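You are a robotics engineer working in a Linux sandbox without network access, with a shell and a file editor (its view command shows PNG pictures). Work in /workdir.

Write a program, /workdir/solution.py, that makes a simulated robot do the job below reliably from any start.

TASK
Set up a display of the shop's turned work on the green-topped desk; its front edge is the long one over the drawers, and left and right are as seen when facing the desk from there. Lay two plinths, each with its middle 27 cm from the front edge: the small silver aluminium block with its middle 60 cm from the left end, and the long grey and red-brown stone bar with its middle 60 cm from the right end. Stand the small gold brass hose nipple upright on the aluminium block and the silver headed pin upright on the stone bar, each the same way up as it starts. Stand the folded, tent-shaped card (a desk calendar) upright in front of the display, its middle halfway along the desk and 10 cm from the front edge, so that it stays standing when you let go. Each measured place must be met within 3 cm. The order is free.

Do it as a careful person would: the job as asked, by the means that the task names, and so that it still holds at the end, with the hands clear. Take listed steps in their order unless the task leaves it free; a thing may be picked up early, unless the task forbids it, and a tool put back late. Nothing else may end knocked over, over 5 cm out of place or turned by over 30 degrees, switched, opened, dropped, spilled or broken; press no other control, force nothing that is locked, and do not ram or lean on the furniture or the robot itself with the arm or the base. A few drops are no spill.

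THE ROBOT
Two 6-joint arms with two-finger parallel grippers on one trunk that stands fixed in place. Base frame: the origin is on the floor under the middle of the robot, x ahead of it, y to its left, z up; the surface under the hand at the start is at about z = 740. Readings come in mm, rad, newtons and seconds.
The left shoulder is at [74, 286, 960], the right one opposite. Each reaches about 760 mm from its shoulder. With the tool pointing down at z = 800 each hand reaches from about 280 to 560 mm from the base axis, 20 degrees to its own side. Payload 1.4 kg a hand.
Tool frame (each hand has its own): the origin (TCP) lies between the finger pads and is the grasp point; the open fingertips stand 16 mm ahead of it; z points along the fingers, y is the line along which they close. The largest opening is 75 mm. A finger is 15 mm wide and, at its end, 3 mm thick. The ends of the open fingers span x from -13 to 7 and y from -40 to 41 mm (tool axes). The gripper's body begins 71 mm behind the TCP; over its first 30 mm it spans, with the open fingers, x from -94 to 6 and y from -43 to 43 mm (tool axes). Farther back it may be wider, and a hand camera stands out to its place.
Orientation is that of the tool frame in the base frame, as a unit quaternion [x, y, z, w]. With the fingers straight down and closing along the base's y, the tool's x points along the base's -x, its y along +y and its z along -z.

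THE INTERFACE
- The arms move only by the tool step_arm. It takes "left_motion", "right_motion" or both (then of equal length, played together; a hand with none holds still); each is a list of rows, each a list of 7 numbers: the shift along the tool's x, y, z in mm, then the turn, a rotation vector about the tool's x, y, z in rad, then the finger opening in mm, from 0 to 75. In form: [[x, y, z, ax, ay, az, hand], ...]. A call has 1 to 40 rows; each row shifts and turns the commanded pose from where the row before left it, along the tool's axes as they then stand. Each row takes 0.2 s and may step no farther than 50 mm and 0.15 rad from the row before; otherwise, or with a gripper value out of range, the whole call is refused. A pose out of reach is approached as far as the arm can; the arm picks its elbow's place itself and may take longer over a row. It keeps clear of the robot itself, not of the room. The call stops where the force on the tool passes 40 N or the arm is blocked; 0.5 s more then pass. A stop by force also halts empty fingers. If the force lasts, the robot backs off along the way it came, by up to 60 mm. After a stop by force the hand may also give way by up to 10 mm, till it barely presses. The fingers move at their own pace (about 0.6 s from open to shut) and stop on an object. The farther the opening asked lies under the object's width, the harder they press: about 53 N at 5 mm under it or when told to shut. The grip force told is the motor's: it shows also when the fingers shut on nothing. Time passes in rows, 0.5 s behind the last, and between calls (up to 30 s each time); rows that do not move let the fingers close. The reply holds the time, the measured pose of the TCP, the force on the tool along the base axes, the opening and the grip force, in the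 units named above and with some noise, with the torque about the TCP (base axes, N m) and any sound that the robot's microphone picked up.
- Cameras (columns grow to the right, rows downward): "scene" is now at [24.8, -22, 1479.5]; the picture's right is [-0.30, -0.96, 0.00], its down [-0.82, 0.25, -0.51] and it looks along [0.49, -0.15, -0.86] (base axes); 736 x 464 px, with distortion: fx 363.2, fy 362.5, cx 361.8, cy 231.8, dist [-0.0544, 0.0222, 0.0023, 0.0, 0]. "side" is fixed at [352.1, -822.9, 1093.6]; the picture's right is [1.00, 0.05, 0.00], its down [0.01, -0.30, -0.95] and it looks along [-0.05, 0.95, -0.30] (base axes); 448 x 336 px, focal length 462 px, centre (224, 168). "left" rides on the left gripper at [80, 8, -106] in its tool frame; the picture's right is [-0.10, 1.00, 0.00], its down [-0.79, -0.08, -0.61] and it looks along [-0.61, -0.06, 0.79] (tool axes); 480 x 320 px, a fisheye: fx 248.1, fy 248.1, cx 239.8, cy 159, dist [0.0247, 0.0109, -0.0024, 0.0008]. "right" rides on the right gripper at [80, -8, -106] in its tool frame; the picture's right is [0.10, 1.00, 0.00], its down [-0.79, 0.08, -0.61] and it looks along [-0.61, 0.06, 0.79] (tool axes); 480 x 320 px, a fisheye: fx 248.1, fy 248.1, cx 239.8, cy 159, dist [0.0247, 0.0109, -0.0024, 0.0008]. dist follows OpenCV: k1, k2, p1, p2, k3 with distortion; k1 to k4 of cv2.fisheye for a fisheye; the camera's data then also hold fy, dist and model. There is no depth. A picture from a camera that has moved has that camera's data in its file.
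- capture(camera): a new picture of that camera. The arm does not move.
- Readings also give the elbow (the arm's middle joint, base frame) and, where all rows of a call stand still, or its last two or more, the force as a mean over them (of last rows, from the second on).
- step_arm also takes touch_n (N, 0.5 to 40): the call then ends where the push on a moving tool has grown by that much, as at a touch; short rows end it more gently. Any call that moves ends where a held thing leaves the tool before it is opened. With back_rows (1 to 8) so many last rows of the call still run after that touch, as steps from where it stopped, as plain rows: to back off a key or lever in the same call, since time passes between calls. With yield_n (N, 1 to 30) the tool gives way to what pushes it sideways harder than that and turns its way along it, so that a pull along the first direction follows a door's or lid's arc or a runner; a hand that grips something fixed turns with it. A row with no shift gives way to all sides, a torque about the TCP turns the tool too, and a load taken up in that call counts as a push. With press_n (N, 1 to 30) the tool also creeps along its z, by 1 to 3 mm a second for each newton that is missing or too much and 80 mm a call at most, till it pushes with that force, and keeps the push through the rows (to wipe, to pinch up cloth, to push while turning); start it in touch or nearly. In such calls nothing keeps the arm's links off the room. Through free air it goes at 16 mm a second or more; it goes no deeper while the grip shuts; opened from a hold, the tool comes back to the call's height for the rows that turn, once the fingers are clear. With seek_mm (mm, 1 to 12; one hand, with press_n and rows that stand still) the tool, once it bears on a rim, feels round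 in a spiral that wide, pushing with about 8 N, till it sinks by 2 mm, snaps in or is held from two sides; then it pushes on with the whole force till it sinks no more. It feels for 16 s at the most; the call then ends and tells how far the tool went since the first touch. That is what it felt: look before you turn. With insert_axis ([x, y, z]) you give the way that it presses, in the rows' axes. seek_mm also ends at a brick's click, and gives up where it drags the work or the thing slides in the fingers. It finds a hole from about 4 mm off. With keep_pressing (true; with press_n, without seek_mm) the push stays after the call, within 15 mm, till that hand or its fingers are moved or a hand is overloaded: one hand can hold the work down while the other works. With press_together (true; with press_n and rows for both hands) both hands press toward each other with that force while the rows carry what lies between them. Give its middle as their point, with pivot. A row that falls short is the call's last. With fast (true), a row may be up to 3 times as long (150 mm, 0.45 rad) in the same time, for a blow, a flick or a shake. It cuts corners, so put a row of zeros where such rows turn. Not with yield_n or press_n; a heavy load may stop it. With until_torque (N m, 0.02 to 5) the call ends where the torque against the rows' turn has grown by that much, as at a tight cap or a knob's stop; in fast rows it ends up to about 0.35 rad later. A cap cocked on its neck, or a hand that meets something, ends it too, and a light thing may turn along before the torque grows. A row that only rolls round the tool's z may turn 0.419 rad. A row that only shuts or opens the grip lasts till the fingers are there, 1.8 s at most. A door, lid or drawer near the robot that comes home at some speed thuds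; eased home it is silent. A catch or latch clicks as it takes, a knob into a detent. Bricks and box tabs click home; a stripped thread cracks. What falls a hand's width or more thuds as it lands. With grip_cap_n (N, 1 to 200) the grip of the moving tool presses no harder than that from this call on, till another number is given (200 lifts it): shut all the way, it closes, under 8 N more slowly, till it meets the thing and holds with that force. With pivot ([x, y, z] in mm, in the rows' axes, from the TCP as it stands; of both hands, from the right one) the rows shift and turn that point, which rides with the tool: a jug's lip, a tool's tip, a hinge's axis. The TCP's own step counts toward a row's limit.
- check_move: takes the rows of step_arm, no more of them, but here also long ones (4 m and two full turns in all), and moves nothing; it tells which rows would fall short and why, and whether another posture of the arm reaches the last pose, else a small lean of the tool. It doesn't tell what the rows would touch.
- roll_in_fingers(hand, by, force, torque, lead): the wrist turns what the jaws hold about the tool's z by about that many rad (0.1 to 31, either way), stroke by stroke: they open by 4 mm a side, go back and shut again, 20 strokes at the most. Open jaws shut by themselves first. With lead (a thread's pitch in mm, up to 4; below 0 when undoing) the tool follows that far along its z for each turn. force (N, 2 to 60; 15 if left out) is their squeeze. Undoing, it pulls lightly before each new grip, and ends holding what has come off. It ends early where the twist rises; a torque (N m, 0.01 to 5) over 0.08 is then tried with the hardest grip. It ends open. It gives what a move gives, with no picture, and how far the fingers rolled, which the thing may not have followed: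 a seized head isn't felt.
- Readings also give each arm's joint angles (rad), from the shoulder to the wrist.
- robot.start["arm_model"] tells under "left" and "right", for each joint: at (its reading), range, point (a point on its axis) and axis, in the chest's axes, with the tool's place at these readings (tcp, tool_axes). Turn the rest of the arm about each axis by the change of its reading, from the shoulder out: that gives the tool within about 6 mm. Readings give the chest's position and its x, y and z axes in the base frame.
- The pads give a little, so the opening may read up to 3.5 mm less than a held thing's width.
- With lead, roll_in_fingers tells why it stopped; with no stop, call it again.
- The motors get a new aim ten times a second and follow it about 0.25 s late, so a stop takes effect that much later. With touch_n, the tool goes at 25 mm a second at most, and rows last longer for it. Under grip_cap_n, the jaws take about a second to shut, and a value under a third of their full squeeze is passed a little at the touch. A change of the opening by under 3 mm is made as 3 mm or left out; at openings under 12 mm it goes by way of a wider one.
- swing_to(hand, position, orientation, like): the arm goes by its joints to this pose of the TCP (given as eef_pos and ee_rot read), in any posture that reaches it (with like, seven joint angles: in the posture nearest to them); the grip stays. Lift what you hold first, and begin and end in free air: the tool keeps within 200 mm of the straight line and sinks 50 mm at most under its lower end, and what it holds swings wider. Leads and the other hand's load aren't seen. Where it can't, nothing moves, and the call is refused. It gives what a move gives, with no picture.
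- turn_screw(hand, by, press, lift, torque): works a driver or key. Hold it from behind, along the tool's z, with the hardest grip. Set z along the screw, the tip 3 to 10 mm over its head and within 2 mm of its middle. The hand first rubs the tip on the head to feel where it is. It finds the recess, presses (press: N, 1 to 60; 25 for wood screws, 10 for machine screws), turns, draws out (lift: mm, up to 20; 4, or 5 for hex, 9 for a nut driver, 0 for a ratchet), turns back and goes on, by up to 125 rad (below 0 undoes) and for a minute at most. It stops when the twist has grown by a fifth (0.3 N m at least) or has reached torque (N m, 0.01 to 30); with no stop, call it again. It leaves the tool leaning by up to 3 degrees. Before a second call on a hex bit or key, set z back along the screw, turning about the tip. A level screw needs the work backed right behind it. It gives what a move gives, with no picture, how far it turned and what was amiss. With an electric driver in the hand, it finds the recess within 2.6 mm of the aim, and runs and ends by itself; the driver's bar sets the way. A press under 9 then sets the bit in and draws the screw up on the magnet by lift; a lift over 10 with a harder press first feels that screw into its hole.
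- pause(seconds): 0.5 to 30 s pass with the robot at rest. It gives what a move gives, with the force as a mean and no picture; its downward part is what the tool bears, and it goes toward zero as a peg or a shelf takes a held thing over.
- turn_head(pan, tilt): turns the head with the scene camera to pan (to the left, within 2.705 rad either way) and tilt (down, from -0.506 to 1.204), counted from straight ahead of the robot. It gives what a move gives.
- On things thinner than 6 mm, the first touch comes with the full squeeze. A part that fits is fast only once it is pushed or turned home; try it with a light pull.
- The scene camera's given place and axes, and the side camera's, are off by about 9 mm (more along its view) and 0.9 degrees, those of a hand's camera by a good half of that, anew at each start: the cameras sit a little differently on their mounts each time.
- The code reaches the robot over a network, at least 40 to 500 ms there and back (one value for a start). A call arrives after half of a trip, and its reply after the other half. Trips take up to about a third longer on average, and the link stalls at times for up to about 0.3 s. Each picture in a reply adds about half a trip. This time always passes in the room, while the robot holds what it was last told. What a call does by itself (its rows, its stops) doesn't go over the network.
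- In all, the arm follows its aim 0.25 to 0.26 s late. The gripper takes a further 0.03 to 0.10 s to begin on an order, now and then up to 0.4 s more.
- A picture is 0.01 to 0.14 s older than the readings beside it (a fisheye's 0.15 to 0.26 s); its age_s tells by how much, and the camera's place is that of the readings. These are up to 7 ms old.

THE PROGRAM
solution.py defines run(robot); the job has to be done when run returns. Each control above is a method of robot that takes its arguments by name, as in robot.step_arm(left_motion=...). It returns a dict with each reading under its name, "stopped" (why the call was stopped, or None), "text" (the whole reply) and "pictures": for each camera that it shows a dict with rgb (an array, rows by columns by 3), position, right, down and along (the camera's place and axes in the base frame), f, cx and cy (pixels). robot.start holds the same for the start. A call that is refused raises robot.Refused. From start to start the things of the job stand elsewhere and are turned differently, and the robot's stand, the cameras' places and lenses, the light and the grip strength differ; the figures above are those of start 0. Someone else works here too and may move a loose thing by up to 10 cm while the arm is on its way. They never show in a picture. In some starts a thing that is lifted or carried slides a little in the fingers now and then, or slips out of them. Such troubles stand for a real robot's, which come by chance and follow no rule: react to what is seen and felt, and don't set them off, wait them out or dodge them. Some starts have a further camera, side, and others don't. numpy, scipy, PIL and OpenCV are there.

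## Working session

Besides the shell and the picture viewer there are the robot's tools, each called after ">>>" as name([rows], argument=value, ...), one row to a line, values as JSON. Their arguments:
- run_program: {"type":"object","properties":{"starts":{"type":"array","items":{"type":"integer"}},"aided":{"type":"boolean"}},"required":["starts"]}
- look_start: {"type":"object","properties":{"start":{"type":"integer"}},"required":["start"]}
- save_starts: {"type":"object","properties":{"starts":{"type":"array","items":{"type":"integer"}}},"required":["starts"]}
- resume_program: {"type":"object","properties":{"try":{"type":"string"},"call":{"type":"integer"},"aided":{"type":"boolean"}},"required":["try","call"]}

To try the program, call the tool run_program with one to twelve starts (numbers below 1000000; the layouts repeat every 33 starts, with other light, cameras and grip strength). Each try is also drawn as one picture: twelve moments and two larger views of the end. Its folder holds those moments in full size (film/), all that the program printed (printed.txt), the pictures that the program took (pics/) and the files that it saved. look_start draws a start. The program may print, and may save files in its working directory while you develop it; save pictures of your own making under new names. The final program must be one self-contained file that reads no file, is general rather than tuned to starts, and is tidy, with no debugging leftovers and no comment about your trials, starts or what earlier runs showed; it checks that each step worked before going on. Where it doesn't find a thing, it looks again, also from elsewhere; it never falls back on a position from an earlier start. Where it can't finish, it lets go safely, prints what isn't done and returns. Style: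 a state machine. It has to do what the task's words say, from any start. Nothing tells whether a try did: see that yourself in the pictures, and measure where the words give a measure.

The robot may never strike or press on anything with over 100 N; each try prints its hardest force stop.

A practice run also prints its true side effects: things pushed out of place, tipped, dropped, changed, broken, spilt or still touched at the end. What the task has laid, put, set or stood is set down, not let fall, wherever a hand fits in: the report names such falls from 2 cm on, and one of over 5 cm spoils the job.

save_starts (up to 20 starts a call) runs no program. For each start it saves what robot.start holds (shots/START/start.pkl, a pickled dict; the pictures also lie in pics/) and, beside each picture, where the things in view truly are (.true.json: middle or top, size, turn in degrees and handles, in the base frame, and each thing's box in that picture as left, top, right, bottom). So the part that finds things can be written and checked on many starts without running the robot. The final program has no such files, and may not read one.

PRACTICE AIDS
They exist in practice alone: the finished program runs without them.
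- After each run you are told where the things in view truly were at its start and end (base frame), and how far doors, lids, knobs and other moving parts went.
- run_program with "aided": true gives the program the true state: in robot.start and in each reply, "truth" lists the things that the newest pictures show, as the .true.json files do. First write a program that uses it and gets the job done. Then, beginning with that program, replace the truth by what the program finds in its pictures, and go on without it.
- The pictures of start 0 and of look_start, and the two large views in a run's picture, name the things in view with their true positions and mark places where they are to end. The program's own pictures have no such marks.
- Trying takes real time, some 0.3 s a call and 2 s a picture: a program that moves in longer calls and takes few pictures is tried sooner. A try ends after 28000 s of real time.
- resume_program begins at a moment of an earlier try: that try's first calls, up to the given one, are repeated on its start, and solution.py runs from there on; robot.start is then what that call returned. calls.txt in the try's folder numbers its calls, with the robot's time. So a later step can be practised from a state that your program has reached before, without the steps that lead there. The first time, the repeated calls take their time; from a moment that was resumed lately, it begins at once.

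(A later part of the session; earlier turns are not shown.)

```bash
cd /workdir && cat build.sh && wc -l src/*.py && cat src/a_base.py src/b_view.py
```

```text
#!/bin/bash
cd /workdir; cat src/?_*.py > solution.py; [ "$1" = dev ] && cat exp/devtail.py >> solution.py; python -m py_compile solution.py; wc -l solution.py
  276 src/a_base.py
  319 src/b_view.py
  200 src/c_find.py
  229 src/d_arm.py
  335 src/e_plan.py
  281 src/f_job.py
 1640 total
"""Set up a display of turned work on the green-topped desk.

The head camera maps the desk's speckled top, measures its edges and finds the things on it.
The hand cameras are located on that map, which tells where the fingers truly are. A state
machine moves one thing at a time and looks at the whole desk again after every move, until
each thing is seen in its place. Lengths are in mm, angles in rad, poses are 4 x 4 matrices.
"""

import copy
import itertools
import math
from dataclasses import dataclass, replace
from enum import Enum, auto
from functools import cached_property

import cv2
import numpy as np
from scipy import ndimage
from scipy.optimize import least_squares
from scipy.spatial import ConvexHull
from scipy.spatial.transform import Rotation

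DESK_Z = 740.0
X, Y, Z = 0, 1, 2
UP = np.array([0.0, 0.0, 1.0])
LEVEL = np.eye(3)[:2]
PADS = np.array([-1.0, 0.0, 7.0])       # where things are held, in the tool's frame


class Setback(Exception):
    """A step did not go as planned."""


# ---------------------------------------------------------------- geometry

def shift(offset):
    offset = np.asarray(offset, float)
    pose = np.tile(np.eye(4), offset.shape[:-1] + (1, 1))
    pose[..., :3, 3] = offset
    return pose


def turn(axis, angle):
    angle = np.asarray(angle, float)
    pose = np.tile(np.eye(4), angle.shape + (1, 1))
    a, b = (axis + 1) % 3, (axis + 2) % 3
    pose[..., a, a] = pose[..., b, b] = np.cos(angle)
    pose[..., b, a] = np.sin(angle)
    pose[..., a, b] = -np.sin(angle)
    return pose


def motion(step):
    """The pose given by a shift and a rotation vector."""
    pose = shift(step[:3])
    pose[:3, :3] = Rotation.from_rotvec(step[3:]).as_matrix()
    return pose


def step_between(start, end):
    """The shift and rotation vector, in the axes of start, that lead to end."""
    pose = np.linalg.solve(start, end)
    return np.r_[pose[:3, 3], Rotation.from_matrix(pose[:3, :3]).as_rotvec()]


def straight(start, end, pace, turn_pace=0.1):
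    """Evenly spaced poses after start, up to and including end."""
    step = step_between(start, end)
    count = int(max(norm(step[:3]) / pace, norm(step[3:]) / turn_pace)) + 1
    return [start @ motion(step * (i + 1) / count) for i in range(count)]


def apply(pose, points):
    return points @ np.swapaxes(pose[..., :3, :3], -1, -2) + pose[..., None, :3, 3]


def norm(vectors):
    return np.linalg.norm(vectors, axis=-1)


def unit(vectors):
    return vectors / (norm(vectors)[..., None] + 1e-12)


def blur(image, sigma):
    return cv2.GaussianBlur(np.asarray(image, np.float32), (0, 0), sigma)


def disc(diameter):
    return cv2.getStructuringElement(cv2.MORPH_ELLIPSE, (int(diameter) | 1,) * 2)


def box_distance(points, low, high):
    beyond = np.maximum(low - points, points - high)
    return norm(np.maximum(beyond, 0)) + np.minimum(beyond.max(-1), 0)


def rectangle(x0, x1, y0, y1, z):
    return np.array([[x0, y0, z], [x1, y0, z], [x1, y1, z], [x0, y1, z]], float)


def polygon(radius, corners, z):
    angles = np.arange(corners) * math.tau / corners
    return np.c_[radius * np.sin(angles), radius * np.cos(angles), np.full(corners, z)]


class Grid:
    """Square cells on the desk's plane, with rows along x and columns along y."""

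    def __init__(self, low, high, cell):
        self.low, self.cell = np.array(low, float), cell
        x, y = np.meshgrid(*(np.arange(a, b, cell) for a, b in zip(low, high)), indexing="ij")
        self.points = np.stack([x, y, np.full(x.shape, DESK_Z)], -1).astype(np.float32)
        self.shape = x.shape


class Solid:
    """A convex body spanned by rings of corners. Shiny upright walls mirror the desk, so they
    show only the share `wall` of their own colour."""

    def __init__(self, *rings, wall=1.0, spacing=3.0):
        self.wall = wall
        self.corners = np.concatenate(rings)
        self.planes = np.unique(ConvexHull(self.corners).equations.round(5), axis=0)
        edges = [pair for ring in rings for pair in zip(ring, np.roll(ring, 1, 0))]
        edges += [pair for lower, upper in zip(rings, rings[1:]) for pair in zip(lower, upper)]
        spacing = max(spacing, np.ptp(self.corners, axis=0).max() / 16)
        points, directions = [], []
        for a, b in edges:
            count = max(1, round(norm(b - a) / spacing))
            points += [a + (b - a) * (i + 0.5) / count for i in range(count)]
            directions += [unit(b - a)] * count
        self.edge_points, self.edge_directions = np.array(points), np.array(directions)

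    def cast(self, pose, eye, rays):
        """How far each ray goes to meet the body (inf if it misses), and the normal there."""
        normals = self.planes[:, :3] @ pose[:3, :3].T
        slope = rays @ normals.T + 1e-12
        depth = -(normals @ (eye - pose[:3, 3]) + self.planes[:, 3]) / slope
        entries = np.where(slope < 0, depth, -np.inf)
        entry, leave = entries.max(1), np.where(slope > 0, depth, np.inf).min(1)
        return np.where((0 < entry) & (entry < leave), entry, np.inf), normals[entries.argmax(1)]


# ---------------------------------------------------------------- the things of the job

@dataclass(frozen=True, eq=False)
class Kind:
    """A thing of the job. Its frame has the origin in the middle of its foot and z up."""
    name: str
    solids: tuple
    colour: str
    symmetry: float             # turn about z after which it looks the same
    widths: tuple               # between the fingers, when they close along its y and its x
    hold_height: float          # of the finger pads over its foot
    squeeze: float              # N
    plinth: "Kind" = None

    @cached_property
    def corners(self):
        return np.concatenate([solid.corners for solid in self.solids])

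    @cached_property
    def size(self):
        return np.ptp(self.corners, axis=0)

    @cached_property
    def probes(self):
        """Points that stand for it when it has to keep clear: its corners and its whole foot."""
        if self.is_turned:
            return self.corners[::3]
        ticks = [np.linspace(-side / 2, side / 2, int(side / 20) + 2) for side in self.size[:2]]
        return np.r_[self.corners, list(itertools.product(*ticks, [0]))]

    @property
    def search_reach(self):
        return max(18.0, self.size.max() / 4)

    @property
    def is_turned(self):
        return self.plinth is not None


BLOCK = Kind(
    "aluminium block",
    (Solid(rectangle(-24, 24, -19, 19, 0), rectangle(-24, 24, -19, 19, 20), wall=0.4),),
    "grey", math.pi, widths=(38, 48), hold_height=14, squeeze=200)
STONE = Kind(
    "stone bar",
    (Solid(rectangle(-60, 60, -20, 20, 0), rectangle(-60, 60, -20, 20, 28)),),
    "grey", math.pi, widths=(40,), hold_height=16, squeeze=200)
NIPPLE = Kind(
    "hose nipple",
    (Solid(polygon(13.8, 6, 0), polygon(13.8, 6, 8), wall=0.5),
     Solid(polygon(8, 16, 8), polygon(8, 16, 30))),
    "gold", math.pi / 3, widths=(16,), hold_height=24, squeeze=200, plinth=BLOCK)
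PIN = Kind(
    "headed pin",
    (Solid(polygon(13, 24, 0), polygon(13, 24, 6), wall=0.15),
     Solid(polygon(7, 16, 6), polygon(7, 16, 40), wall=0.35)),
    "grey", 0.0, widths=(14,), hold_height=22, squeeze=200, plinth=STONE)
CALENDAR = Kind(
    "desk calendar",
    (Solid(rectangle(-65, 65, -43, 43, 0), rectangle(-65, 65, -5, 5, 129)),),
    "card", math.pi, widths=(22,), hold_height=112, squeeze=18)
KINDS = (BLOCK, STONE, NIPPLE, PIN, CALENDAR)


# Tilts of a turned part: toppled, and on the rim of its foot, from where it rights itself.
LYING, LEANING = 1.75, 0.4


@dataclass(frozen=True)
class Thing:
    """A kind at rest with its middle over (x, y), on a surface at the height floor. The score
    tells how well the pictures bear that out."""
    kind: Kind
    x: float
    y: float
    yaw: float = 0.0
    tilt: float = 0.0
    floor: float = DESK_Z
    score: float = 0.0

    @property
    def xy(self):
        return np.array([self.x, self.y])

    @property
    def fallen(self):
        return self.tilt == LYING

    @property
    def top(self):
        return self.corners[:, Z].max()

    @property
    def corners(self):
        return apply(self.pose, self.kind.corners)

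    @property
    def bodies(self):
        return [(solid, self.pose) for solid in self.kind.solids]

    @cached_property
    def pose(self):
        rest = turn(Y, self.tilt) @ shift(-UP * self.kind.size[Z] / 2 * self.fallen)
        sunk = apply(rest, self.kind.corners)[:, Z].min()
        return shift([self.x, self.y, self.floor - sunk]) @ turn(Z, self.yaw) @ rest

    def rests_on(self, other, margin=0):
        """Whether it is up on the other thing, with its middle that far inside the edges."""
        inside = np.array([[self.x, self.y, (other.floor + other.top) / 2]])
        return self.floor > other.floor and other.distance(inside)[0] < -margin

    def distance(self, points):
        """A lower bound on how far the points are from the thing."""
        local = apply(np.linalg.inv(self.pose), points)
        return np.min([
            np.maximum((local @ solid.planes[:, :3].T + solid.planes[:, 3]).max(-1),
                       box_distance(local, solid.corners.min(0), solid.corners.max(0)))
            for solid in self.kind.solids], axis=0)


def dropped(kind, pose):
    """The thing as it would come to rest on the desk from that pose."""
    middle = pose[:3, 3] + pose[:3, Z] * kind.size[Z] / 2
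    fallen = kind.is_turned and pose[Z, Z] < 0.75
    along = pose[:3, Z if fallen else X]
    return Thing(kind, middle[X], middle[Y], math.atan2(along[Y], along[X]), LYING * fallen)


def bodies_of(things):
    return [body for thing in things for body in thing.bodies]


# ---------------------------------------------------------------- pictures

DESK_GREEN = 0.095      # log ratio by which the top is greener than a neutral grey
AHEAD = Grid((250, -600), (800, 600), 6)


class View:
    """A picture with its lens and pose. Its colours are measured against the desk's top: grey
    is 0 there and 1 on anything neutral, warm is 0 there and grows toward red."""

    def __init__(self, picture):
        self.told = shift(picture["position"])
        axes = np.column_stack([picture["right"], picture["down"], picture["along"]])
        self.told[:3, :3] = Rotation.from_matrix(axes).as_matrix()
        self.pose, self.located = self.told, True
        self.focal = np.array([picture["f"], picture.get("fy", picture["f"])], np.float32)
        self.centre = np.array([picture["cx"], picture["cy"]], np.float32)
        self.dist = [float(k) for k in picture.get("dist", np.zeros(5))]
        self.fisheye = picture.get("model") == "fisheye"
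        self.fringe = 5 if self.fisheye else 2      # pixels over which an edge is smeared
        self.screens = []                           # bodies of the robot that stand in the picture

        red, green, blue = np.moveaxis(np.log(np.asarray(picture["rgb"], np.float32) + 8), 2, 0)
        self.shade = (red + green + blue) / 3
        hue = np.dstack([green - (red + blue) / 2, red - blue])
        hue -= self.desk_hue(blur(hue, 1.5))
        self.grey, self.warm = -hue[..., 0] / DESK_GREEN, hue[..., 1].copy()

    def desk_hue(self, hue):
        """The commonest greenish hue ahead of the robot. What is pale or seen at a slant may be
        glare and counts little; so does the lower part of a hand's picture, where the fingers are."""
        samples, inside = self.sample(hue, AHEAD.points)
        greenness = np.clip(samples[..., 0] / DESK_GREEN, 0, 1.3)
        weights = inside * (unit(self.eye - AHEAD.points)[..., Z] * greenness) ** 4
        if self.fisheye:
            weights[self.project(AHEAD.points)[..., 1] > 0.8 * self.centre[1]] *= 0.05
        bins = np.arange(0.04, 0.17, 0.005), np.arange(-0.35, 0.5, 0.01)
        counts = blur(np.histogram2d(*samples.reshape(-1, 2).T, bins, weights=weights.ravel())[0], 1.5)
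        i, j = np.unravel_index(counts.argmax(), counts.shape)
        near = (np.abs(samples - (bins[0][i], bins[1][j])) < (0.025, 0.05)).all(-1)
        return np.average(samples, axis=(0, 1), weights=weights * near + 1e-12)

    @property
    def eye(self):
        return self.pose[:3, 3]

    @cached_property
    def foreign(self):
        """How unlike the desk's top each pixel is: about 0 on it, 1 or more on other things."""
        sigma = 1.5 if self.fisheye else 1.0
        return np.hypot(blur(self.grey, sigma), blur(self.warm, sigma) / 0.22)

    def cue(self, colour):
        """About 1 where the picture has that colour and 0 on the desk."""
        if colour == "gold":
            return np.clip(self.warm / 0.8, 0, 1) * np.clip(1 - blur(self.grey, 0.7), 0, 1)
        return np.clip(self.grey / (0.75 if colour == "card" else 1), -0.5, 1.2)

    def project(self, points):
        pose = self.pose.astype(np.float32)
        x, y, z = np.moveaxis((np.asarray(points, np.float32) - pose[:3, 3]) @ pose[:3, :3], -1, 0)
        k = self.dist
        if self.fisheye:
            radius = np.hypot(x, y) + 1e-6
            angle = np.minimum(np.arctan2(radius, z), 1.6)
            s = angle * angle
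            gain = angle * (1 + s * (k[0] + s * (k[1] + s * (k[2] + s * k[3])))) / radius
            u, v = x * gain, y * gain
        else:
            x, y = (np.clip(a / np.maximum(z, 1e-3), -4, 4) for a in (x, y))
            s = x * x + y * y
            gain = 1 + s * (k[0] + s * (k[1] + s * k[4]))
            u = x * gain + 2 * k[2] * x * y + k[3] * (s + 2 * x * x)
            v = y * gain + 2 * k[3] * x * y + k[2] * (s + 2 * y * y)
        return np.stack([u, v], -1) * self.focal + self.centre

    def contains(self, pixels, margin=1):
        rows, columns = self.shade.shape
        u, v = pixels[..., 0], pixels[..., 1]
        return (margin < u) & (u < columns - 1 - margin) & (margin < v) & (v < rows - 1 - margin)

    def sample(self, image, points, mode=cv2.INTER_LINEAR):
        """The image at a 2-D array of points in space, and which of them it shows."""
        pixels = self.project(points)
        return cv2.remap(image, pixels, None, mode), self.contains(pixels)

    def rays_to(self, points):
        """Unit rays in the camera's own axes."""
        return unit((points - self.eye) @ self.pose[:3, :3])

    def sharp_at(self, points, limit=6.0):
        """Where a pixel covers less than limit mm of the desk."""
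        return norm(points - self.eye) ** 2 < limit * self.focal[0] * (self.eye[Z] - DESK_Z)

    def silhouette(self, bodies, grow=0):
        mask = np.zeros(self.shade.shape, np.uint8)
        for solid, pose in bodies:
            pixels = self.project(apply(pose, np.r_[solid.corners, solid.edge_points]))
            if self.contains(pixels).any():
                cv2.fillConvexPoly(mask, cv2.convexHull(pixels.round().astype(np.int32)), 1)
        return cv2.dilate(mask, np.ones((2 * grow + 1,) * 2, np.uint8)) > 0

    def beside(self, things):
        """The pixels that are well clear of these things and of the robot."""
        return ~self.silhouette(bodies_of(things) + self.screens, self.fringe)


def from_above(views, image_of, points, unseen=0.0):
    """The mean over the views of an image of theirs, laid out on the points."""
    total = count = 0
    for view in views:
        values, inside = view.sample(image_of(view), points)
        if view.screens:
            screened = view.silhouette(view.screens, 4).astype(np.float32)
            inside &= (view.sample(screened, points)[0] == 0) & view.sharp_at(points)
        total, count = total + values * inside, count + inside
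    return np.where(count > 0, total / np.maximum(count, 1), unseen).astype(np.float32)


# ---------------------------------------------------------------- the desk

def on_desk(pose, rays):
    """Where rays of a camera at that pose meet the desk's plane."""
    rays = rays @ pose[:3, :3].T
    return pose[:3, 3] + rays * ((DESK_Z - pose[Z, 3]) / rays[:, Z:])


def peak_offset(before, peak, after):
    return (before - after) / (2 * (before + after - 2 * peak) - 1e-9)


class SpeckleMap:
    """The pattern of the desk's top seen from above. Making the head's views agree on it gives
    the error of that camera's mount; matching a hand's view to it gives that camera's pose."""

    grid = Grid((150, -850), (1050, 850), 1.5)

    def __init__(self, head_views):
        self.mount = np.eye(4)
        for search in (20, 4):
            self.fit_mount(head_views, search)
        layers = [self.pattern(view, self.grid.points) for view in head_views]
        cover = sum(valid for _, valid in layers)
        self.image = sum(image for image, _ in layers) / np.maximum(cover, 1)
        self.valid = np.minimum(cover, 1)

    @staticmethod
    def pattern(view, points):
        shade, inside = view.sample(blur(view.shade, 0.8) if view.fisheye else view.shade,
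                                    points, cv2.INTER_CUBIC)
        bare = inside & (view.sample(view.foreign, points)[0] < 0.55) & view.sharp_at(points)
        bare = cv2.morphologyEx(bare.astype(np.uint8), cv2.MORPH_CLOSE, np.ones((5, 5)))
        valid = cv2.erode(bare, np.ones((7, 7))).astype(np.float32)
        fine, coarse = (blur(shade * valid, sigma) / (blur(valid, sigma) + 1e-6)
                        for sigma in (1.2 if view.fisheye else 0.8, 6))
        return (fine - coarse) * valid, valid

    def match(self, points, first, second, search, stride, half=18):
        """Places in the first pattern, and where each is found again in the second."""
        size = 2 * half + 1
        usable = ((cv2.blur(first[1], (size, size)) > 0.65)
                  & (cv2.blur(second[1], (size, size)) > 0.4))
        padded = np.pad(second[0], search)
        here, there = [], []
        for i, j in np.argwhere(usable[half:-half:stride, half:-half:stride]) * stride:
            window = padded[i:i + size + 2 * search, j:j + size + 2 * search]
            fit = cv2.matchTemplate(window, first[0][i:i + size, j:j + size], cv2.TM_CCORR_NORMED)
            a, b = np.unravel_index(fit.argmax(), fit.shape)
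            if fit[a, b] > 0.4 and 0 < min(a, b) and max(a, b) < 2 * search:
                moved = (a - search + peak_offset(*fit[a - 1:a + 2, b]),
                         b - search + peak_offset(*fit[a, b - 1:b + 2]), 0)
                here.append(points[i + half, j + half])
                there.append(here[-1] + np.array(moved) * self.grid.cell)
        return np.reshape(here, (-1, 3)), np.reshape(there, (-1, 3))

    def fit_mount(self, views, search):
        layers = [(view, self.pattern(view, self.grid.points)) for view in views]
        pairs = []
        for (a, first), (b, second) in itertools.combinations(layers, 2):
            here, there = self.match(self.grid.points, first, second, search, 30)
            pairs.append((a.told, a.rays_to(here), b.told, b.rays_to(there)))
        spread = np.array([7.0] * 3 + [0.01] * 3)

        def misfit(error):
            mount = motion(error * spread)
            gaps = [on_desk(a @ mount, p) - on_desk(b @ mount, q) for a, p, b, q in pairs]
            return np.r_[error, np.concatenate(gaps)[:, :2].ravel()]

        guess = step_between(np.eye(4), self.mount) / spread
        self.mount = motion(least_squares(misfit, guess, loss="cauchy", f_scale=search / 4).x * spread)
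        for view in views:
            view.pose = view.told @ self.mount

    def locate(self, view):
        """Correct the pose of a hand's view; tell whether that succeeded."""
        guess = view.pose
        coarse = self.grid.points[::10, ::10]
        shown = np.argwhere(view.contains(view.project(coarse)) & view.sharp_at(coarse))
        if len(shown) < 30:
            return False
        area = tuple(slice(10 * a, 10 * b + 10) for a, b in zip(shown.min(0), shown.max(0)))
        points, known = self.grid.points[area], (self.image[area], self.valid[area])
        stride = int(np.clip(math.sqrt(len(shown)) / 2.5, 6, 18))
        for search, tolerance in ((36, 6.0), (8, 2.0), (3, 1.0)):
            here, there = self.match(points, self.pattern(view, points), known, search, stride)
            if search > 10 and len(here) > 2:
                keep = self.agreeing(view.rays_to(here), view.rays_to(there))
                here, there = here[keep], there[keep]
            if len(here) < 8:
                view.pose = guess
                return False
            errors = self.fit_pose(view, view.rays_to(here), there, guess, tolerance)
        change = step_between(guess, view.pose)
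        if (errors < 2).sum() < max(25, len(errors) / 2) or norm(change[:3]) > 45:
            view.pose = guess
            return False
        return True

    @staticmethod
    def agreeing(rays, wanted):
        """The largest set of matches that a single turn of the camera explains."""
        random = np.random.default_rng(0)
        sets = []
        for _ in range(120):
            pair = random.choice(len(rays), 2, replace=False)
            rotation = Rotation.align_vectors(wanted[pair], rays[pair], weights=(np.inf, 1))[0]
            sets.append(norm(rotation.apply(rays) - wanted) < 0.03)
        return max(sets, key=np.sum)

    @staticmethod
    def fit_pose(view, rays, places, guess, tolerance):
        """Move the view so that the rays meet the places; give the errors left, in pixels."""
        start, spread = view.pose, np.array([10.0] * 3 + [0.05] * 3)

        def misfit(step):
            view.pose = start @ motion(step * spread)
            gaps = (view.rays_to(places) - rays) * view.focal[0]
            return np.r_[(view.eye - guess[:3, 3]) / 10, gaps.ravel()]

        best = least_squares(misfit, np.zeros(6), loss="cauchy", f_scale=tolerance).x
        return norm(misfit(best)[3:].reshape(-1, 3))


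class Desk:
    """The desk's top as a rectangle. Its axes point from the front edge, which faces the robot,
    to the back, and from the right end to the left one."""

    DEPTH, LENGTH = 650, 1400
    grid = Grid((120, -1000), (1200, 1000), 4)

    def __init__(self, views):
        foreign = from_above(views, lambda view: view.foreign, self.grid.points, unseen=1)
        labels, count = ndimage.label(ndimage.binary_opening(foreign < 0.35, np.ones((9, 9))))
        if count == 0:
            raise Setback("no green top is in view")
        largest = 1 + np.bincount(labels.ravel())[1:].argmax()
        outline = cv2.boxPoints(cv2.minAreaRect(self.grid.points[labels == largest][:, :2].copy()))
        side = outline[1] - outline[0]
        self.yaw = (math.atan2(side[Y], side[X]) + math.pi / 4) % (math.pi / 2) - math.pi / 4
        corners = outline @ self.axes
        self.low, self.high = corners.min(0), corners.max(0)
        self.fit_front(views)
        self.fit_ends(views)

    @property
    def axes(self):
        return turn(Z, self.yaw)[:2, :2]

    @property
    def length(self):
        return self.high[Y] - self.low[Y]

    @cached_property
    def bodies(self):
        extent = np.c_[self.low + 8, self.high - 8].ravel()
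        top = Solid(rectangle(*extent, DESK_Z - 1), rectangle(*extent, DESK_Z))
        return [(top, turn(Z, self.yaw))]

    def brink(self, views, axis, outward, span):
        """How sharply the top ends at each step outward along one axis, over a span of the other."""
        local = np.stack(np.meshgrid(outward, np.arange(*span, 3.0)), -1)
        xy = (local if axis == X else local[..., ::-1]) @ self.axes.T
        points = np.dstack([xy, np.full(xy.shape[:2], DESK_Z)])
        light = from_above(views, lambda view: np.exp(view.shade), points, unseen=1)
        foreign = from_above(views, lambda view: np.minimum(view.foreign, 1), points, unseen=1)
        darker, paler = (np.median(np.gradient(a, axis=1), axis=0) for a in (light, foreign))
        green = 1 - ndimage.minimum_filter1d(np.median(foreign, axis=0), 15)
        return green * (np.abs(darker) / np.median(light) + 0.25 * paler)

    def fit_front(self, views):
        outward = self.low[X] - np.arange(-45, 45)
        marks = np.linspace(self.low[Y] + 60, self.high[Y] - 60, 9)
        middles = (marks[1:] + marks[:-1]) / 2
        fronts = outward[[self.brink(views, X, outward, span).argmax()
                          for span in zip(marks, marks[1:])]]
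        slope = np.median((fronts[4:] - fronts[:4]) / (middles[4:] - middles[:4]))
        self.yaw -= slope
        self.low[X] = np.median(fronts - slope * middles)
        self.high[X] = self.low[X] + self.DEPTH

    def fit_ends(self, views):
        """The ends are the pair of edges that lie about a desk's length apart."""
        middle, span = (self.low[Y] + self.high[Y]) / 2, self.low[X] + np.array([20, 330])
        steps = np.arange(-250, 251)
        rights, lefts = (middle + side * (self.LENGTH / 2 + steps) for side in (-1, 1))
        right, left = (np.maximum(self.brink(views, Y, way, span), 0) for way in (rights, lefts))
        pairs = ndimage.maximum_filter1d(right[::-1], 17) * left
        off_middle = steps[pairs.argmax()]
        self.low[Y] = rights[(right * (np.abs(steps + off_middle) < 9)).argmax()]
        self.high[Y] = lefts[pairs.argmax()]

    def place(self, from_front, from_right):
        return self.axes @ (self.low + (from_front, from_right))

    def margin(self, points):
        """How far inside the edges the points lie."""
        return -box_distance(points[..., :2] @ self.axes, self.low, self.high)
```

```bash
cd /workdir && cat src/c_find.py src/d_arm.py
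```

```text
# ---------------------------------------------------------------- finding the things

CREDIBLE, CERTAIN = 0.42, 0.52     # scores of a fit
STONE_TOP = Solid(rectangle(-54, 54, -14, 14, 27), rectangle(-54, 54, -14, 14, 28))    # its even part


def first_hit(bodies, eye, points):
    """How far the rays through the points go to meet one of the bodies, the normal there, and
    the share of its own colour that the body shows there."""
    rays = unit(points - eye)
    depths, normals = map(np.array, zip(*(solid.cast(pose, eye, rays) for solid, pose in bodies)))
    nearest = depths.argmin(0), np.arange(len(rays))
    depth, normal = depths[nearest], normals[nearest]
    wall = np.array([solid.wall for solid, _ in bodies])[nearest[0]]
    met = np.isfinite(depth)
    return depth, normal * met[:, None], np.where(normal[:, Z] > 0.5, 1, wall) * met


def lattice(reach, pace, axes):
    """All offsets up to reach along each of the axes."""
    ticks = np.arange(-round(reach / pace), round(reach / pace) + 1) * pace
    return np.array(list(itertools.product(ticks, repeat=len(axes)))) @ np.array(axes)


class Evidence:
    """What one view says about the outline of something of a given colour near a place. Bodies
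    before it hide the outline; against bodies behind it only a step in brightness counts."""

    def __init__(self, view, colour, place, tolerance, before=(), behind=()):
        self.view = view
        pixel = norm(place - view.eye) / view.focal[0]
        sigma = max(tolerance / pixel, view.fringe / 4)
        self.reach = (1.5 * sigma + 0.5) * pixel
        shown = ~view.silhouette(before, view.fringe // 2)
        plain = ~view.silhouette([] if colour == "gold" else behind)
        self.field = blur(np.dstack([view.cue(colour), view.shade, shown, plain]), sigma)

    @classmethod
    def about(cls, view, thing, others, tolerance):
        distance = norm(thing.xy - view.eye[:2])
        before = [other for other in others if other.rests_on(thing)
                  or norm(other.xy - view.eye[:2]) < distance and not thing.rests_on(other)]
        return cls(view, thing.kind.colour, thing.pose[:3, 3], tolerance,
                   bodies_of(before) + view.screens, bodies_of(others))

    def weigh(self, bodies, offsets):
        """For each offset of the bodies: how well steps in colour and in brightness agree with
        their edges, from 0 to about 1, and the share of the edges that can be judged."""
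        eye = self.view.eye
        points = np.concatenate([apply(pose, solid.edge_points) for solid, pose in bodies])
        along = np.concatenate([solid.edge_directions @ pose[:3, :3].T for solid, pose in bodies])
        across = unit(np.cross(points - eye, along))
        probes = np.concatenate([points, points + 0.4 * across, points - 0.4 * across])
        depth, normal, share = (np.split(a, 3) for a in first_hit(bodies, eye, probes))
        edge = (depth[0] > norm(points - eye) - 0.5) & (norm(normal[1] - normal[2]) > 0.7)
        step = (share[1] - share[2])[edge]
        if not step.any():
            return np.zeros((2, len(offsets)))

        (a, a_inside), (b, b_inside) = (
            self.view.sample(self.field, (points + side * across)[edge] + offsets[:, None])
            for side in (self.reach, -self.reach))
        shown = a[..., 2] * b[..., 2] * (a_inside & b_inside) + 1e-6
        plain = shown * a[..., 3] * b[..., 3] / (step @ step)
        colour = (plain * (a[..., 0] - b[..., 0])) @ step
        light = (shown * np.minimum(np.abs(a[..., 1] - b[..., 1]) / 0.25, 1)).mean(1)
        return np.array([0.6 * colour + 0.4 * light, 0.6 * plain @ step ** 2 + 0.4 * shown.mean(1)])


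def scores_from(agreement, judged):
    return agreement / np.maximum(judged, max(0.35, 0.8 * judged.max()))


def can_rest(thing, offsets, others):
    """For each offset: whether the thing would be borne there, and be outside all the others."""
    feet = np.r_[thing.xy, thing.floor] + offsets
    borne, free = np.full(len(feet), thing.floor == DESK_Z), True
    for other in others:
        borne |= other.distance(feet - 3 * UP) < 0
        free &= other.distance(feet + 10 * UP) > 6
    return borne & free


def fit(views, guess, others, reach, swing=math.pi):
    """The pose within reach and swing of the guess that the views bear out best."""
    kind = guess.kind
    swing = min(swing, (math.tau if guess.fallen else kind.symmetry) / 2)
    for pace in (max(2.0, kind.size.max() / 30), 0.7):
        evidence = [Evidence.about(view, guess, others, pace / 2) for view in views]
        offsets, turn_pace = lattice(reach, pace, LEVEL), 3 * pace / kind.size.max()
        trials = []
        for yaw in guess.yaw + lattice(swing, turn_pace, [1]):
            thing = replace(guess, yaw=yaw)
            scores = scores_from(*sum(item.weigh(thing.bodies, offsets) for item in evidence))
            if kind.is_turned:
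                scores *= can_rest(thing, offsets, others)
            x, y = thing.xy + offsets[scores.argmax(), :2]
            trials.append(replace(thing, x=x, y=y, score=scores.max()))
        guess = max(trials, key=lambda trial: trial.score)
        reach, swing = 1.5 * pace, min(swing, turn_pace)
    return guess


def slide_seen(view, kind, pose, tool, others):
    """By how much a held thing has slid down between the pads from that pose."""
    limit = apply(pose, kind.corners)[:, Z].max() - tool[Z, 3] + 14
    slides = np.arange(0, max(limit, 1), 1.5)
    offsets = (lattice(3, 1.5, LEVEL) - slides[:, None, None] * UP).reshape(-1, 3)
    evidence = Evidence(view, kind.colour, tool[:3, 3], 0.8, behind=view.screens + bodies_of(others))
    agreement, _ = evidence.weigh([(solid, pose) for solid in kind.solids], offsets)
    return -offsets[(agreement - 0.06 * (offsets[:, Z] < 0)).argmax(), Z]


def likely_places(views, kind, desk, others, count=16):
    """Where the desk shows patches of the kind's colour and size, the most distinct first."""
    points, size = desk.grid.points + UP * kind.size[Z] / 2, kind.size.mean()
    free = {view: view.silhouette(desk.bodies) & view.beside(others) for view in views}
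    covered = from_above(views, lambda view: view.foreign * free[view], points) > 0.45
    width = (np.median(kind.size) + 32) / desk.grid.cell
    bulky = cv2.dilate(cv2.erode(covered.astype(np.uint8), disc(width)), disc(width + 6))
    patches = from_above(views, lambda view: view.cue(kind.colour) * free[view], points)
    blobs = blur(patches * (1 - bulky), size / 4 / desk.grid.cell)
    blobs -= ndimage.grey_opening(blobs, int(2 * size / desk.grid.cell))
    if kind.is_turned:
        blobs /= 1 + 20 * blur(covered, width / 2)
    blobs[desk.margin(points) < 12] = 0
    for _ in range(count):
        best = points[np.unravel_index(blobs.argmax(), blobs.shape)]
        yield best[:2].astype(float)
        blobs[norm(points - best) < 1.5 * kind.search_reach] = 0


def unexplained(view, thing, others):
    """The pixels that show neither the desk nor one of the other things, and may be this one."""
    if thing.kind.colour == "gold":
        return view.cue("gold") > 0.2
    pixels = (view.foreign > 0.4) & view.beside(others)
    for stone in (other for other in others if other.kind is STONE):
        top = view.silhouette([(STONE_TOP, stone.pose)]) & view.beside(set(others) - {stone})
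        if top.any():
            pixels |= top & (np.abs(blur(view.shade, 0.7) - np.median(view.shade[top])) > 0.1)
    return pixels


def distinctness(views, thing, desk, others):
    """1 if something new fills the thing's outline and the desk is bare round it, less if not."""
    area, filled, amiss = 1.0, 0.0, 0.0
    apart = [other for other in others if not other.rests_on(thing)]
    for view in views:
        within = view.silhouette(thing.bodies) & view.beside([])
        around = view.silhouette(thing.bodies, 5 * view.fringe // 2) & view.beside(others + [thing])
        area += within.sum()
        filled += (within & unexplained(view, thing, apart)).sum()
        amiss += np.where(view.silhouette(desk.bodies), 1, 0.3)[around & (view.foreign > 0.5)].sum()
        if all(solid.wall == 1 for solid in thing.kind.solids):
            amiss += (view.foreign[within] < 0.2).sum()
    return min(5 * filled / area, 1) / (1 + 3 * amiss / area)


def recognise(views, guess, desk, others):
    """The best fit near the guess. A turned part may stand or lie, on the desk or on a plinth;
    any other way than the guessed one has to fit clearly better."""
    reach = guess.kind.search_reach
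    first = fit(views, guess, others, reach)
    if norm(first.xy - guess.xy) > 0.8 * reach:
        first = fit(views, first, others, reach)
    fits = [first]
    if guess.kind.is_turned:
        floors = [DESK_Z] + [other.top for other in others if other.kind in (BLOCK, STONE)
                             and other.distance(first.corners).min() < reach]
        ways = [replace(first, floor=floor, tilt=tilt) for floor in floors for tilt in (0, LYING)]
        fits += [fit(views, way, others, reach + abs(way.floor - first.floor))
                 for way in ways if way != first]
    fits = [replace(thing, score=thing.score * distinctness(views, thing, desk, others)) for thing in fits]
    return max(fits, key=lambda thing: thing.score * (1.08 if thing is fits[0] else 1 - 0.07 * thing.fallen))


def find(views, kind, desk, others):
    """The best sighting of the kind, on its plinth or anywhere on the desk."""
    guesses = [Thing(kind, *other.xy, floor=other.top) for other in others if other.kind is kind.plinth]
    guesses += [Thing(kind, *xy) for xy in likely_places(views, kind, desk, others)]
    found = []
    for guess in guesses:
        found.append(recognise(views, guess, desk, others))
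        if found[-1].score > CERTAIN:
            break
    return max(found, key=lambda thing: thing.score)


def is_gone(view, thing, others):
    """Whether the view shows the thing's place well, and bare desk there instead of the thing."""
    evidence = Evidence.about(view, thing, others, 1.0)
    agreement, judged = evidence.weigh(thing.bodies, lattice(8, 2, LEVEL))
    if not view.sharp_at(thing.pose[:3, 3], 2.5) or judged.mean() < 0.6:
        return False
    within = view.silhouette(thing.bodies) & view.beside([])
    bare = (within & (view.foreign < 0.3)).sum() / (within.sum() + 1)
    return (agreement / judged).max() < min(bare - 0.1, 0.35)


# ---------------------------------------------------------------- the arms

JOINT_LOW = np.array([-2.583, -1.536, 0.035, -1.536, 0.035, -2.059])
JOINT_HIGH = np.array([3.019, 2.059, 3.054, 1.536, 3.107, 2.059])
PARKED = np.array([-1.57, -0.02, 1.85, 1.32, 1.57, 0.0])    # folded, out of the head's sight
DRAG = np.array([0.004, 0.013, 0.005, 0.006, 0.005, 0.005])  # by which friction holds joints back

# A finger in the tool's frame, with its pad in the plane y = 0: roughly, and its tip exactly.
FINGER = Solid(rectangle(-3, 7, 0, 3.5, 16), rectangle(-70, 7, 0, 28, -50))
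FINGERTIP = Solid(rectangle(1.5, 5, 0, 3, 16), rectangle(-6, 6, 0, 3.9, 11),
                  rectangle(-20, 5, 0, 8.4, -8), spacing=1.5)
PALM = Solid(rectangle(-94, 6, -65, 65, -100), rectangle(-94, 6, -65, 65, -55))


def fingers(solid, tool, opening):
    outward = shift(np.multiply.outer(opening, [0, 0.5, 0]))
    return [(solid, tool @ np.diag([1, side, 1, 1]) @ outward) for side in (1, -1)]


class Linkage:
    """The geometry of one arm; sign is 1 for the left one and -1 for the right one."""

    SHOULDER, UPPER_ARM, FOREARM, WRIST, HAND = 20, 264, (245, 0, 60), 74, (44, 0, 166.3)

    def __init__(self, sign):
        self.sign, self.base = sign, np.array([60.0, 300.0 * sign, 960.0])

    def frames(self, joints):
        """The poses of the forearm's far end, of the wrist and of the tool."""
        q, sign, right = np.moveaxis(joints, -1, 0), self.sign, math.pi / 2
        shoulder = shift(self.base) @ turn(Z, -sign * q[0]) @ shift([self.SHOULDER, 0, 0])
        elbow = shoulder @ turn(Y, q[1]) @ shift([0, 0, self.UPPER_ARM])
        forearm = elbow @ turn(Y, q[2] - right) @ shift(self.FOREARM)
        wrist = forearm @ turn(Y, q[3]) @ shift([self.WRIST, 0, 0])
        flange = wrist @ turn(Z, sign * (q[4] - right)) @ turn(X, -sign * q[5])
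        return forearm, wrist, flange @ turn(Y, right) @ shift(self.HAND)

    def tool(self, joints):
        return self.frames(joints)[2]

    def solve(self, poses):
        """The joint angles for tool poses, and by how many mm the poses are within reach."""
        wrist = poses[..., :3, 3] - poses[..., :3, :3] @ self.HAND - self.base
        heading = np.arctan2(wrist[..., Y], wrist[..., X])
        hand = turn(Z, -heading) @ poses @ turn(Y, -math.pi / 2)
        pitch = np.arctan2(-hand[..., Z, X], hand[..., X, X])
        yaw = np.arcsin(np.clip(hand[..., Y, X], -1, 1))
        roll = np.arctan2(-hand[..., Y, Z], hand[..., Y, Y])

        out = norm(wrist[..., :2]) - self.SHOULDER - self.WRIST * np.cos(pitch)
        up = wrist[..., Z] + self.WRIST * np.sin(pitch)
        span, a, b = np.hypot(out, up), self.UPPER_ARM, norm(self.FOREARM)
        bend = np.arccos(np.clip((span ** 2 - a * a - b * b) / (2 * a * b), -1, 0.99))
        shoulder = np.arctan2(out, up) - np.arctan2(b * np.sin(bend), a + b * np.cos(bend))
        elbow = bend + math.atan2(self.FOREARM[Z], self.FOREARM[X])
        joints = np.stack([-self.sign * heading, shoulder, elbow, pitch - shoulder - elbow + math.pi / 2,
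                           math.pi / 2 + self.sign * yaw, -self.sign * roll], -1)
        room = np.minimum(joints - JOINT_LOW, JOINT_HIGH - joints).min(-1)
        return joints, np.minimum(a + b - span, 100 * (room - 0.03))

    def reachable(self, poses):
        """The poses, tilted outward where that is needed to reach them."""
        for _ in range(2):
            joints, slack = self.solve(poses)
            pivot = shift(poses[..., :3, 3]) @ turn(Z, -self.sign * joints[..., 0])
            poses = pivot @ turn(Y, np.clip((slack - 10) / 200, -0.2, 0)) @ np.linalg.solve(pivot, poses)
        return poses

    def backed_off(self, poses, distance):
        return self.reachable(shift(distance * unit(UP - poses[..., :3, Z])) @ poses)

    def sweep(self, postures, pace):
        """The postures with others between them, so that the tool steps by at most pace mm."""
        path = [postures[0]]
        for start, end in zip(postures, postures[1:]):
            steps = np.diff(self.tool(np.linspace(start, end, 9)), axis=0)[:, :3]
            shifts, turns = norm(steps[..., 3]), norm(norm(steps[..., :3])) / math.sqrt(2)
            count = int(8 * max(shifts.max() / pace, turns.max() / 0.13)) + 1
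            path.extend(np.linspace(start, end, count + 1)[1:])


def folded(joints):
    """The arm drawn in, with the same heading."""
    return np.r_[joints[0], PARKED[1:]]


class Arm:
    """One arm with its camera. Poses are true ones: the readings are corrected by offsets of
    the joints, which are fitted to the pictures that could be located on the desk."""

    def __init__(self, robot, side):
        self.robot, self.side = robot, side
        self.linkage = Linkage(1 if side == "left" else -1)
        self.offsets = np.zeros(9)      # of the six joints and of the arm's base
        self.sightings = []             # joint readings, each with the camera's true pose
        self.tip_scores = []
        self.drag = np.array([-DRAG, DRAG])
        self.read(robot.start)
        self.aim, self.asked_opening = self.joints, 75
        view = self.capture()
        self.told_mount = self.mount = np.linalg.solve(self.linkage.tool(self.joints), view.told)
        self.fit_mount(view)

    def read(self, reply):
        self.joints = np.delete(reply[f"{self.side}_joint angles"], 2)
        self.opening = reply[f"{self.side}_opening"]
        if reply.get("stopped"):
            self.aim = self.joints
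            raise Setback(f"the {self.side} arm stopped: {reply['stopped']}")

    def pose_at(self, joints, offsets):
        return shift(offsets[6:]) @ self.linkage.tool(joints + offsets[:6])

    @property
    def pose(self):
        return self.pose_at(self.joints, self.offsets)

    def joints_for(self, poses):
        return self.linkage.solve(shift(-self.offsets[6:]) @ np.array(poses))[0] - self.offsets[:6]

    def command(self, aims, **options):
        """Aim the joints at each of these postures in turn."""
        aims = np.clip(aims, JOINT_LOW + 0.01, JOINT_HIGH - 0.01)
        poses = self.linkage.tool(self.linkage.sweep([self.aim, *aims], 48))
        rows = [[*step_between(a, b).tolist(), float(self.asked_opening)] for a, b in zip(poses, poses[1:])]
        for first in range(0, len(rows), 40):
            self.read(self.robot.step_arm(**{f"{self.side}_motion": rows[first:first + 40]}, **options))
        self.aim = aims[-1]

    def drive(self, postures, pace=40, free=True):
        """Go through the postures by at most pace mm in a row. Each joint is aimed ahead by as
        much as friction holds it back, which is learnt from the moves through free air."""
        path = self.linkage.sweep([self.joints, *postures], pace)
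        leads = [np.clip(self.aim - self.joints, *self.drag)]
        for step in np.diff(path, axis=0):
            leads.append(np.clip(leads[-1] + 5 * step, *self.drag))
        self.command((path + leads)[1:])
        sliding = free & (leads[-1] == self.drag) & (np.abs(self.joints - path[0]) > 0.01)
        usual = np.array([-DRAG, DRAG])
        lag = np.clip(self.aim - self.joints, usual - DRAG, usual + DRAG)
        self.drag = self.drag + 0.4 * sliding * (lag - self.drag)

    def go_to(self, pose, pace=15, free=True):
        self.drive(self.joints_for(straight(self.pose, pose, pace)), free=free)

    def settle(self, pose, tolerance):
        """Bring the pads to their place in the pose, sparing the shoulder, which sticks most."""
        ease = np.array([1, 0.15, 1, 1.3, 0.7, 0.1])
        for _ in range(3):
            pads = self.pose_at(self.joints + 1e-3 * np.eye(7, 6) * ease, self.offsets)[:, :3] @ [*PADS, 1]
            error = pose[:3] @ [*PADS, 1] - pads[6]
            if norm(error) < tolerance:
                return
            step = np.linalg.lstsq((pads[:6] - pads[6]).T, error, rcond=None)[0] * 1e-3 * ease
            self.drive([self.joints + step if np.abs(step).max() < 0.04 else self.joints_for(pose)])

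    def lower(self, gap):
        """Sink, by the expected gap and on, until something bears the load."""
        for depth in (max(gap, 0) + 10, 15, 15, 15):
            pose = shift(-depth * UP) @ self.pose
            self.go_to(pose, pace=5, free=False)
            if self.pose[Z, 3] - pose[Z, 3] > 5:
                return
        raise Setback("nothing bears the load")

    def set_fingers(self, opening, squeeze=200):
        """Open or shut the fingers until they stand still, with the arm relaxed where it is."""
        self.command([self.joints + self.drag.mean(0)])
        self.asked_opening = opening
        for _ in range(6):
            before = self.opening
            self.command(3 * [self.aim], grip_cap_n=squeeze)
            if abs(self.opening - opening) < 2 or abs(self.opening - before) < 1:
                return

    def park(self, via=()):
        self.drive([*via, folded([self.joints, *via][-1]), PARKED])

    def unpark(self, opening):
        """Rows count from the commanded pose, which a stop may have shifted: set it afresh."""
        pose = self.linkage.tool(PARKED)
        self.read(self.robot.swing_to(
            hand=self.side, position=pose[:3, 3].tolist(), like=np.insert(PARKED, 2, 0).tolist(),
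            orientation=Rotation.from_matrix(pose[:3, :3]).as_quat().tolist()))
        self.aim, self.asked_opening = PARKED, opening

    def capture(self):
        return View(self.robot.capture(camera=self.side)["pictures"][self.side])

    def look(self, speckles):
        """A view from the hand, placed as well as possible. It refines the arm's offsets."""
        view = self.capture()
        if self.asked_opening > 0:
            self.fit_mount(view)
        view.pose = self.pose @ self.mount
        view.located = speckles.locate(view)
        if view.located:
            self.sightings.append((self.joints, view.pose))
            self.fit_offsets()
        tool = view.pose @ np.linalg.inv(self.mount)
        view.screens = fingers(FINGER, tool, self.opening) + [(PALM, tool)]
        return view

    def fit_mount(self, view):
        """Find from the fingertips in the picture where the camera sits on the hand."""
        view.pose = self.told_mount
        shifts = lattice(12, 1, (view.pose[:3, :3] * [1, 1, 2.2]).T)
        evidence = Evidence(view, "grey", np.zeros(3), 0.5)
        self.tip_scores.append(evidence.weigh(fingers(FINGERTIP, np.eye(4), self.opening), shifts)[0])
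        weights = np.exp(np.mean(self.tip_scores, axis=0) / 0.012 - (norm(shifts) / 9) ** 2)
        self.mount = shift(-np.average(shifts, axis=0, weights=weights)) @ self.told_mount

    def fit_offsets(self):
        """Sightings count the more the nearer their posture is to the present one."""
        joints, cameras = map(np.array, zip(*self.sightings[-16:]))
        seen = cameras @ np.linalg.inv(self.mount)
        weights = 1 / (0.6 + 2 * norm(joints - self.joints))
        weights[-1] *= 2
        spread = np.array([0.04] * 6 + [3.0] * 3)
        marks = np.r_[np.zeros((1, 3)), 100 * np.eye(3), -100 * np.eye(3)]

        def misfit(scaled):
            gaps = apply(self.pose_at(joints, scaled * spread), marks) - apply(seen, marks)
            return np.r_[scaled, (gaps * weights[:, None, None] / 2.5).ravel()]

        self.offsets = least_squares(misfit, self.offsets / spread, loss="soft_l1", f_scale=2).x * spread
```

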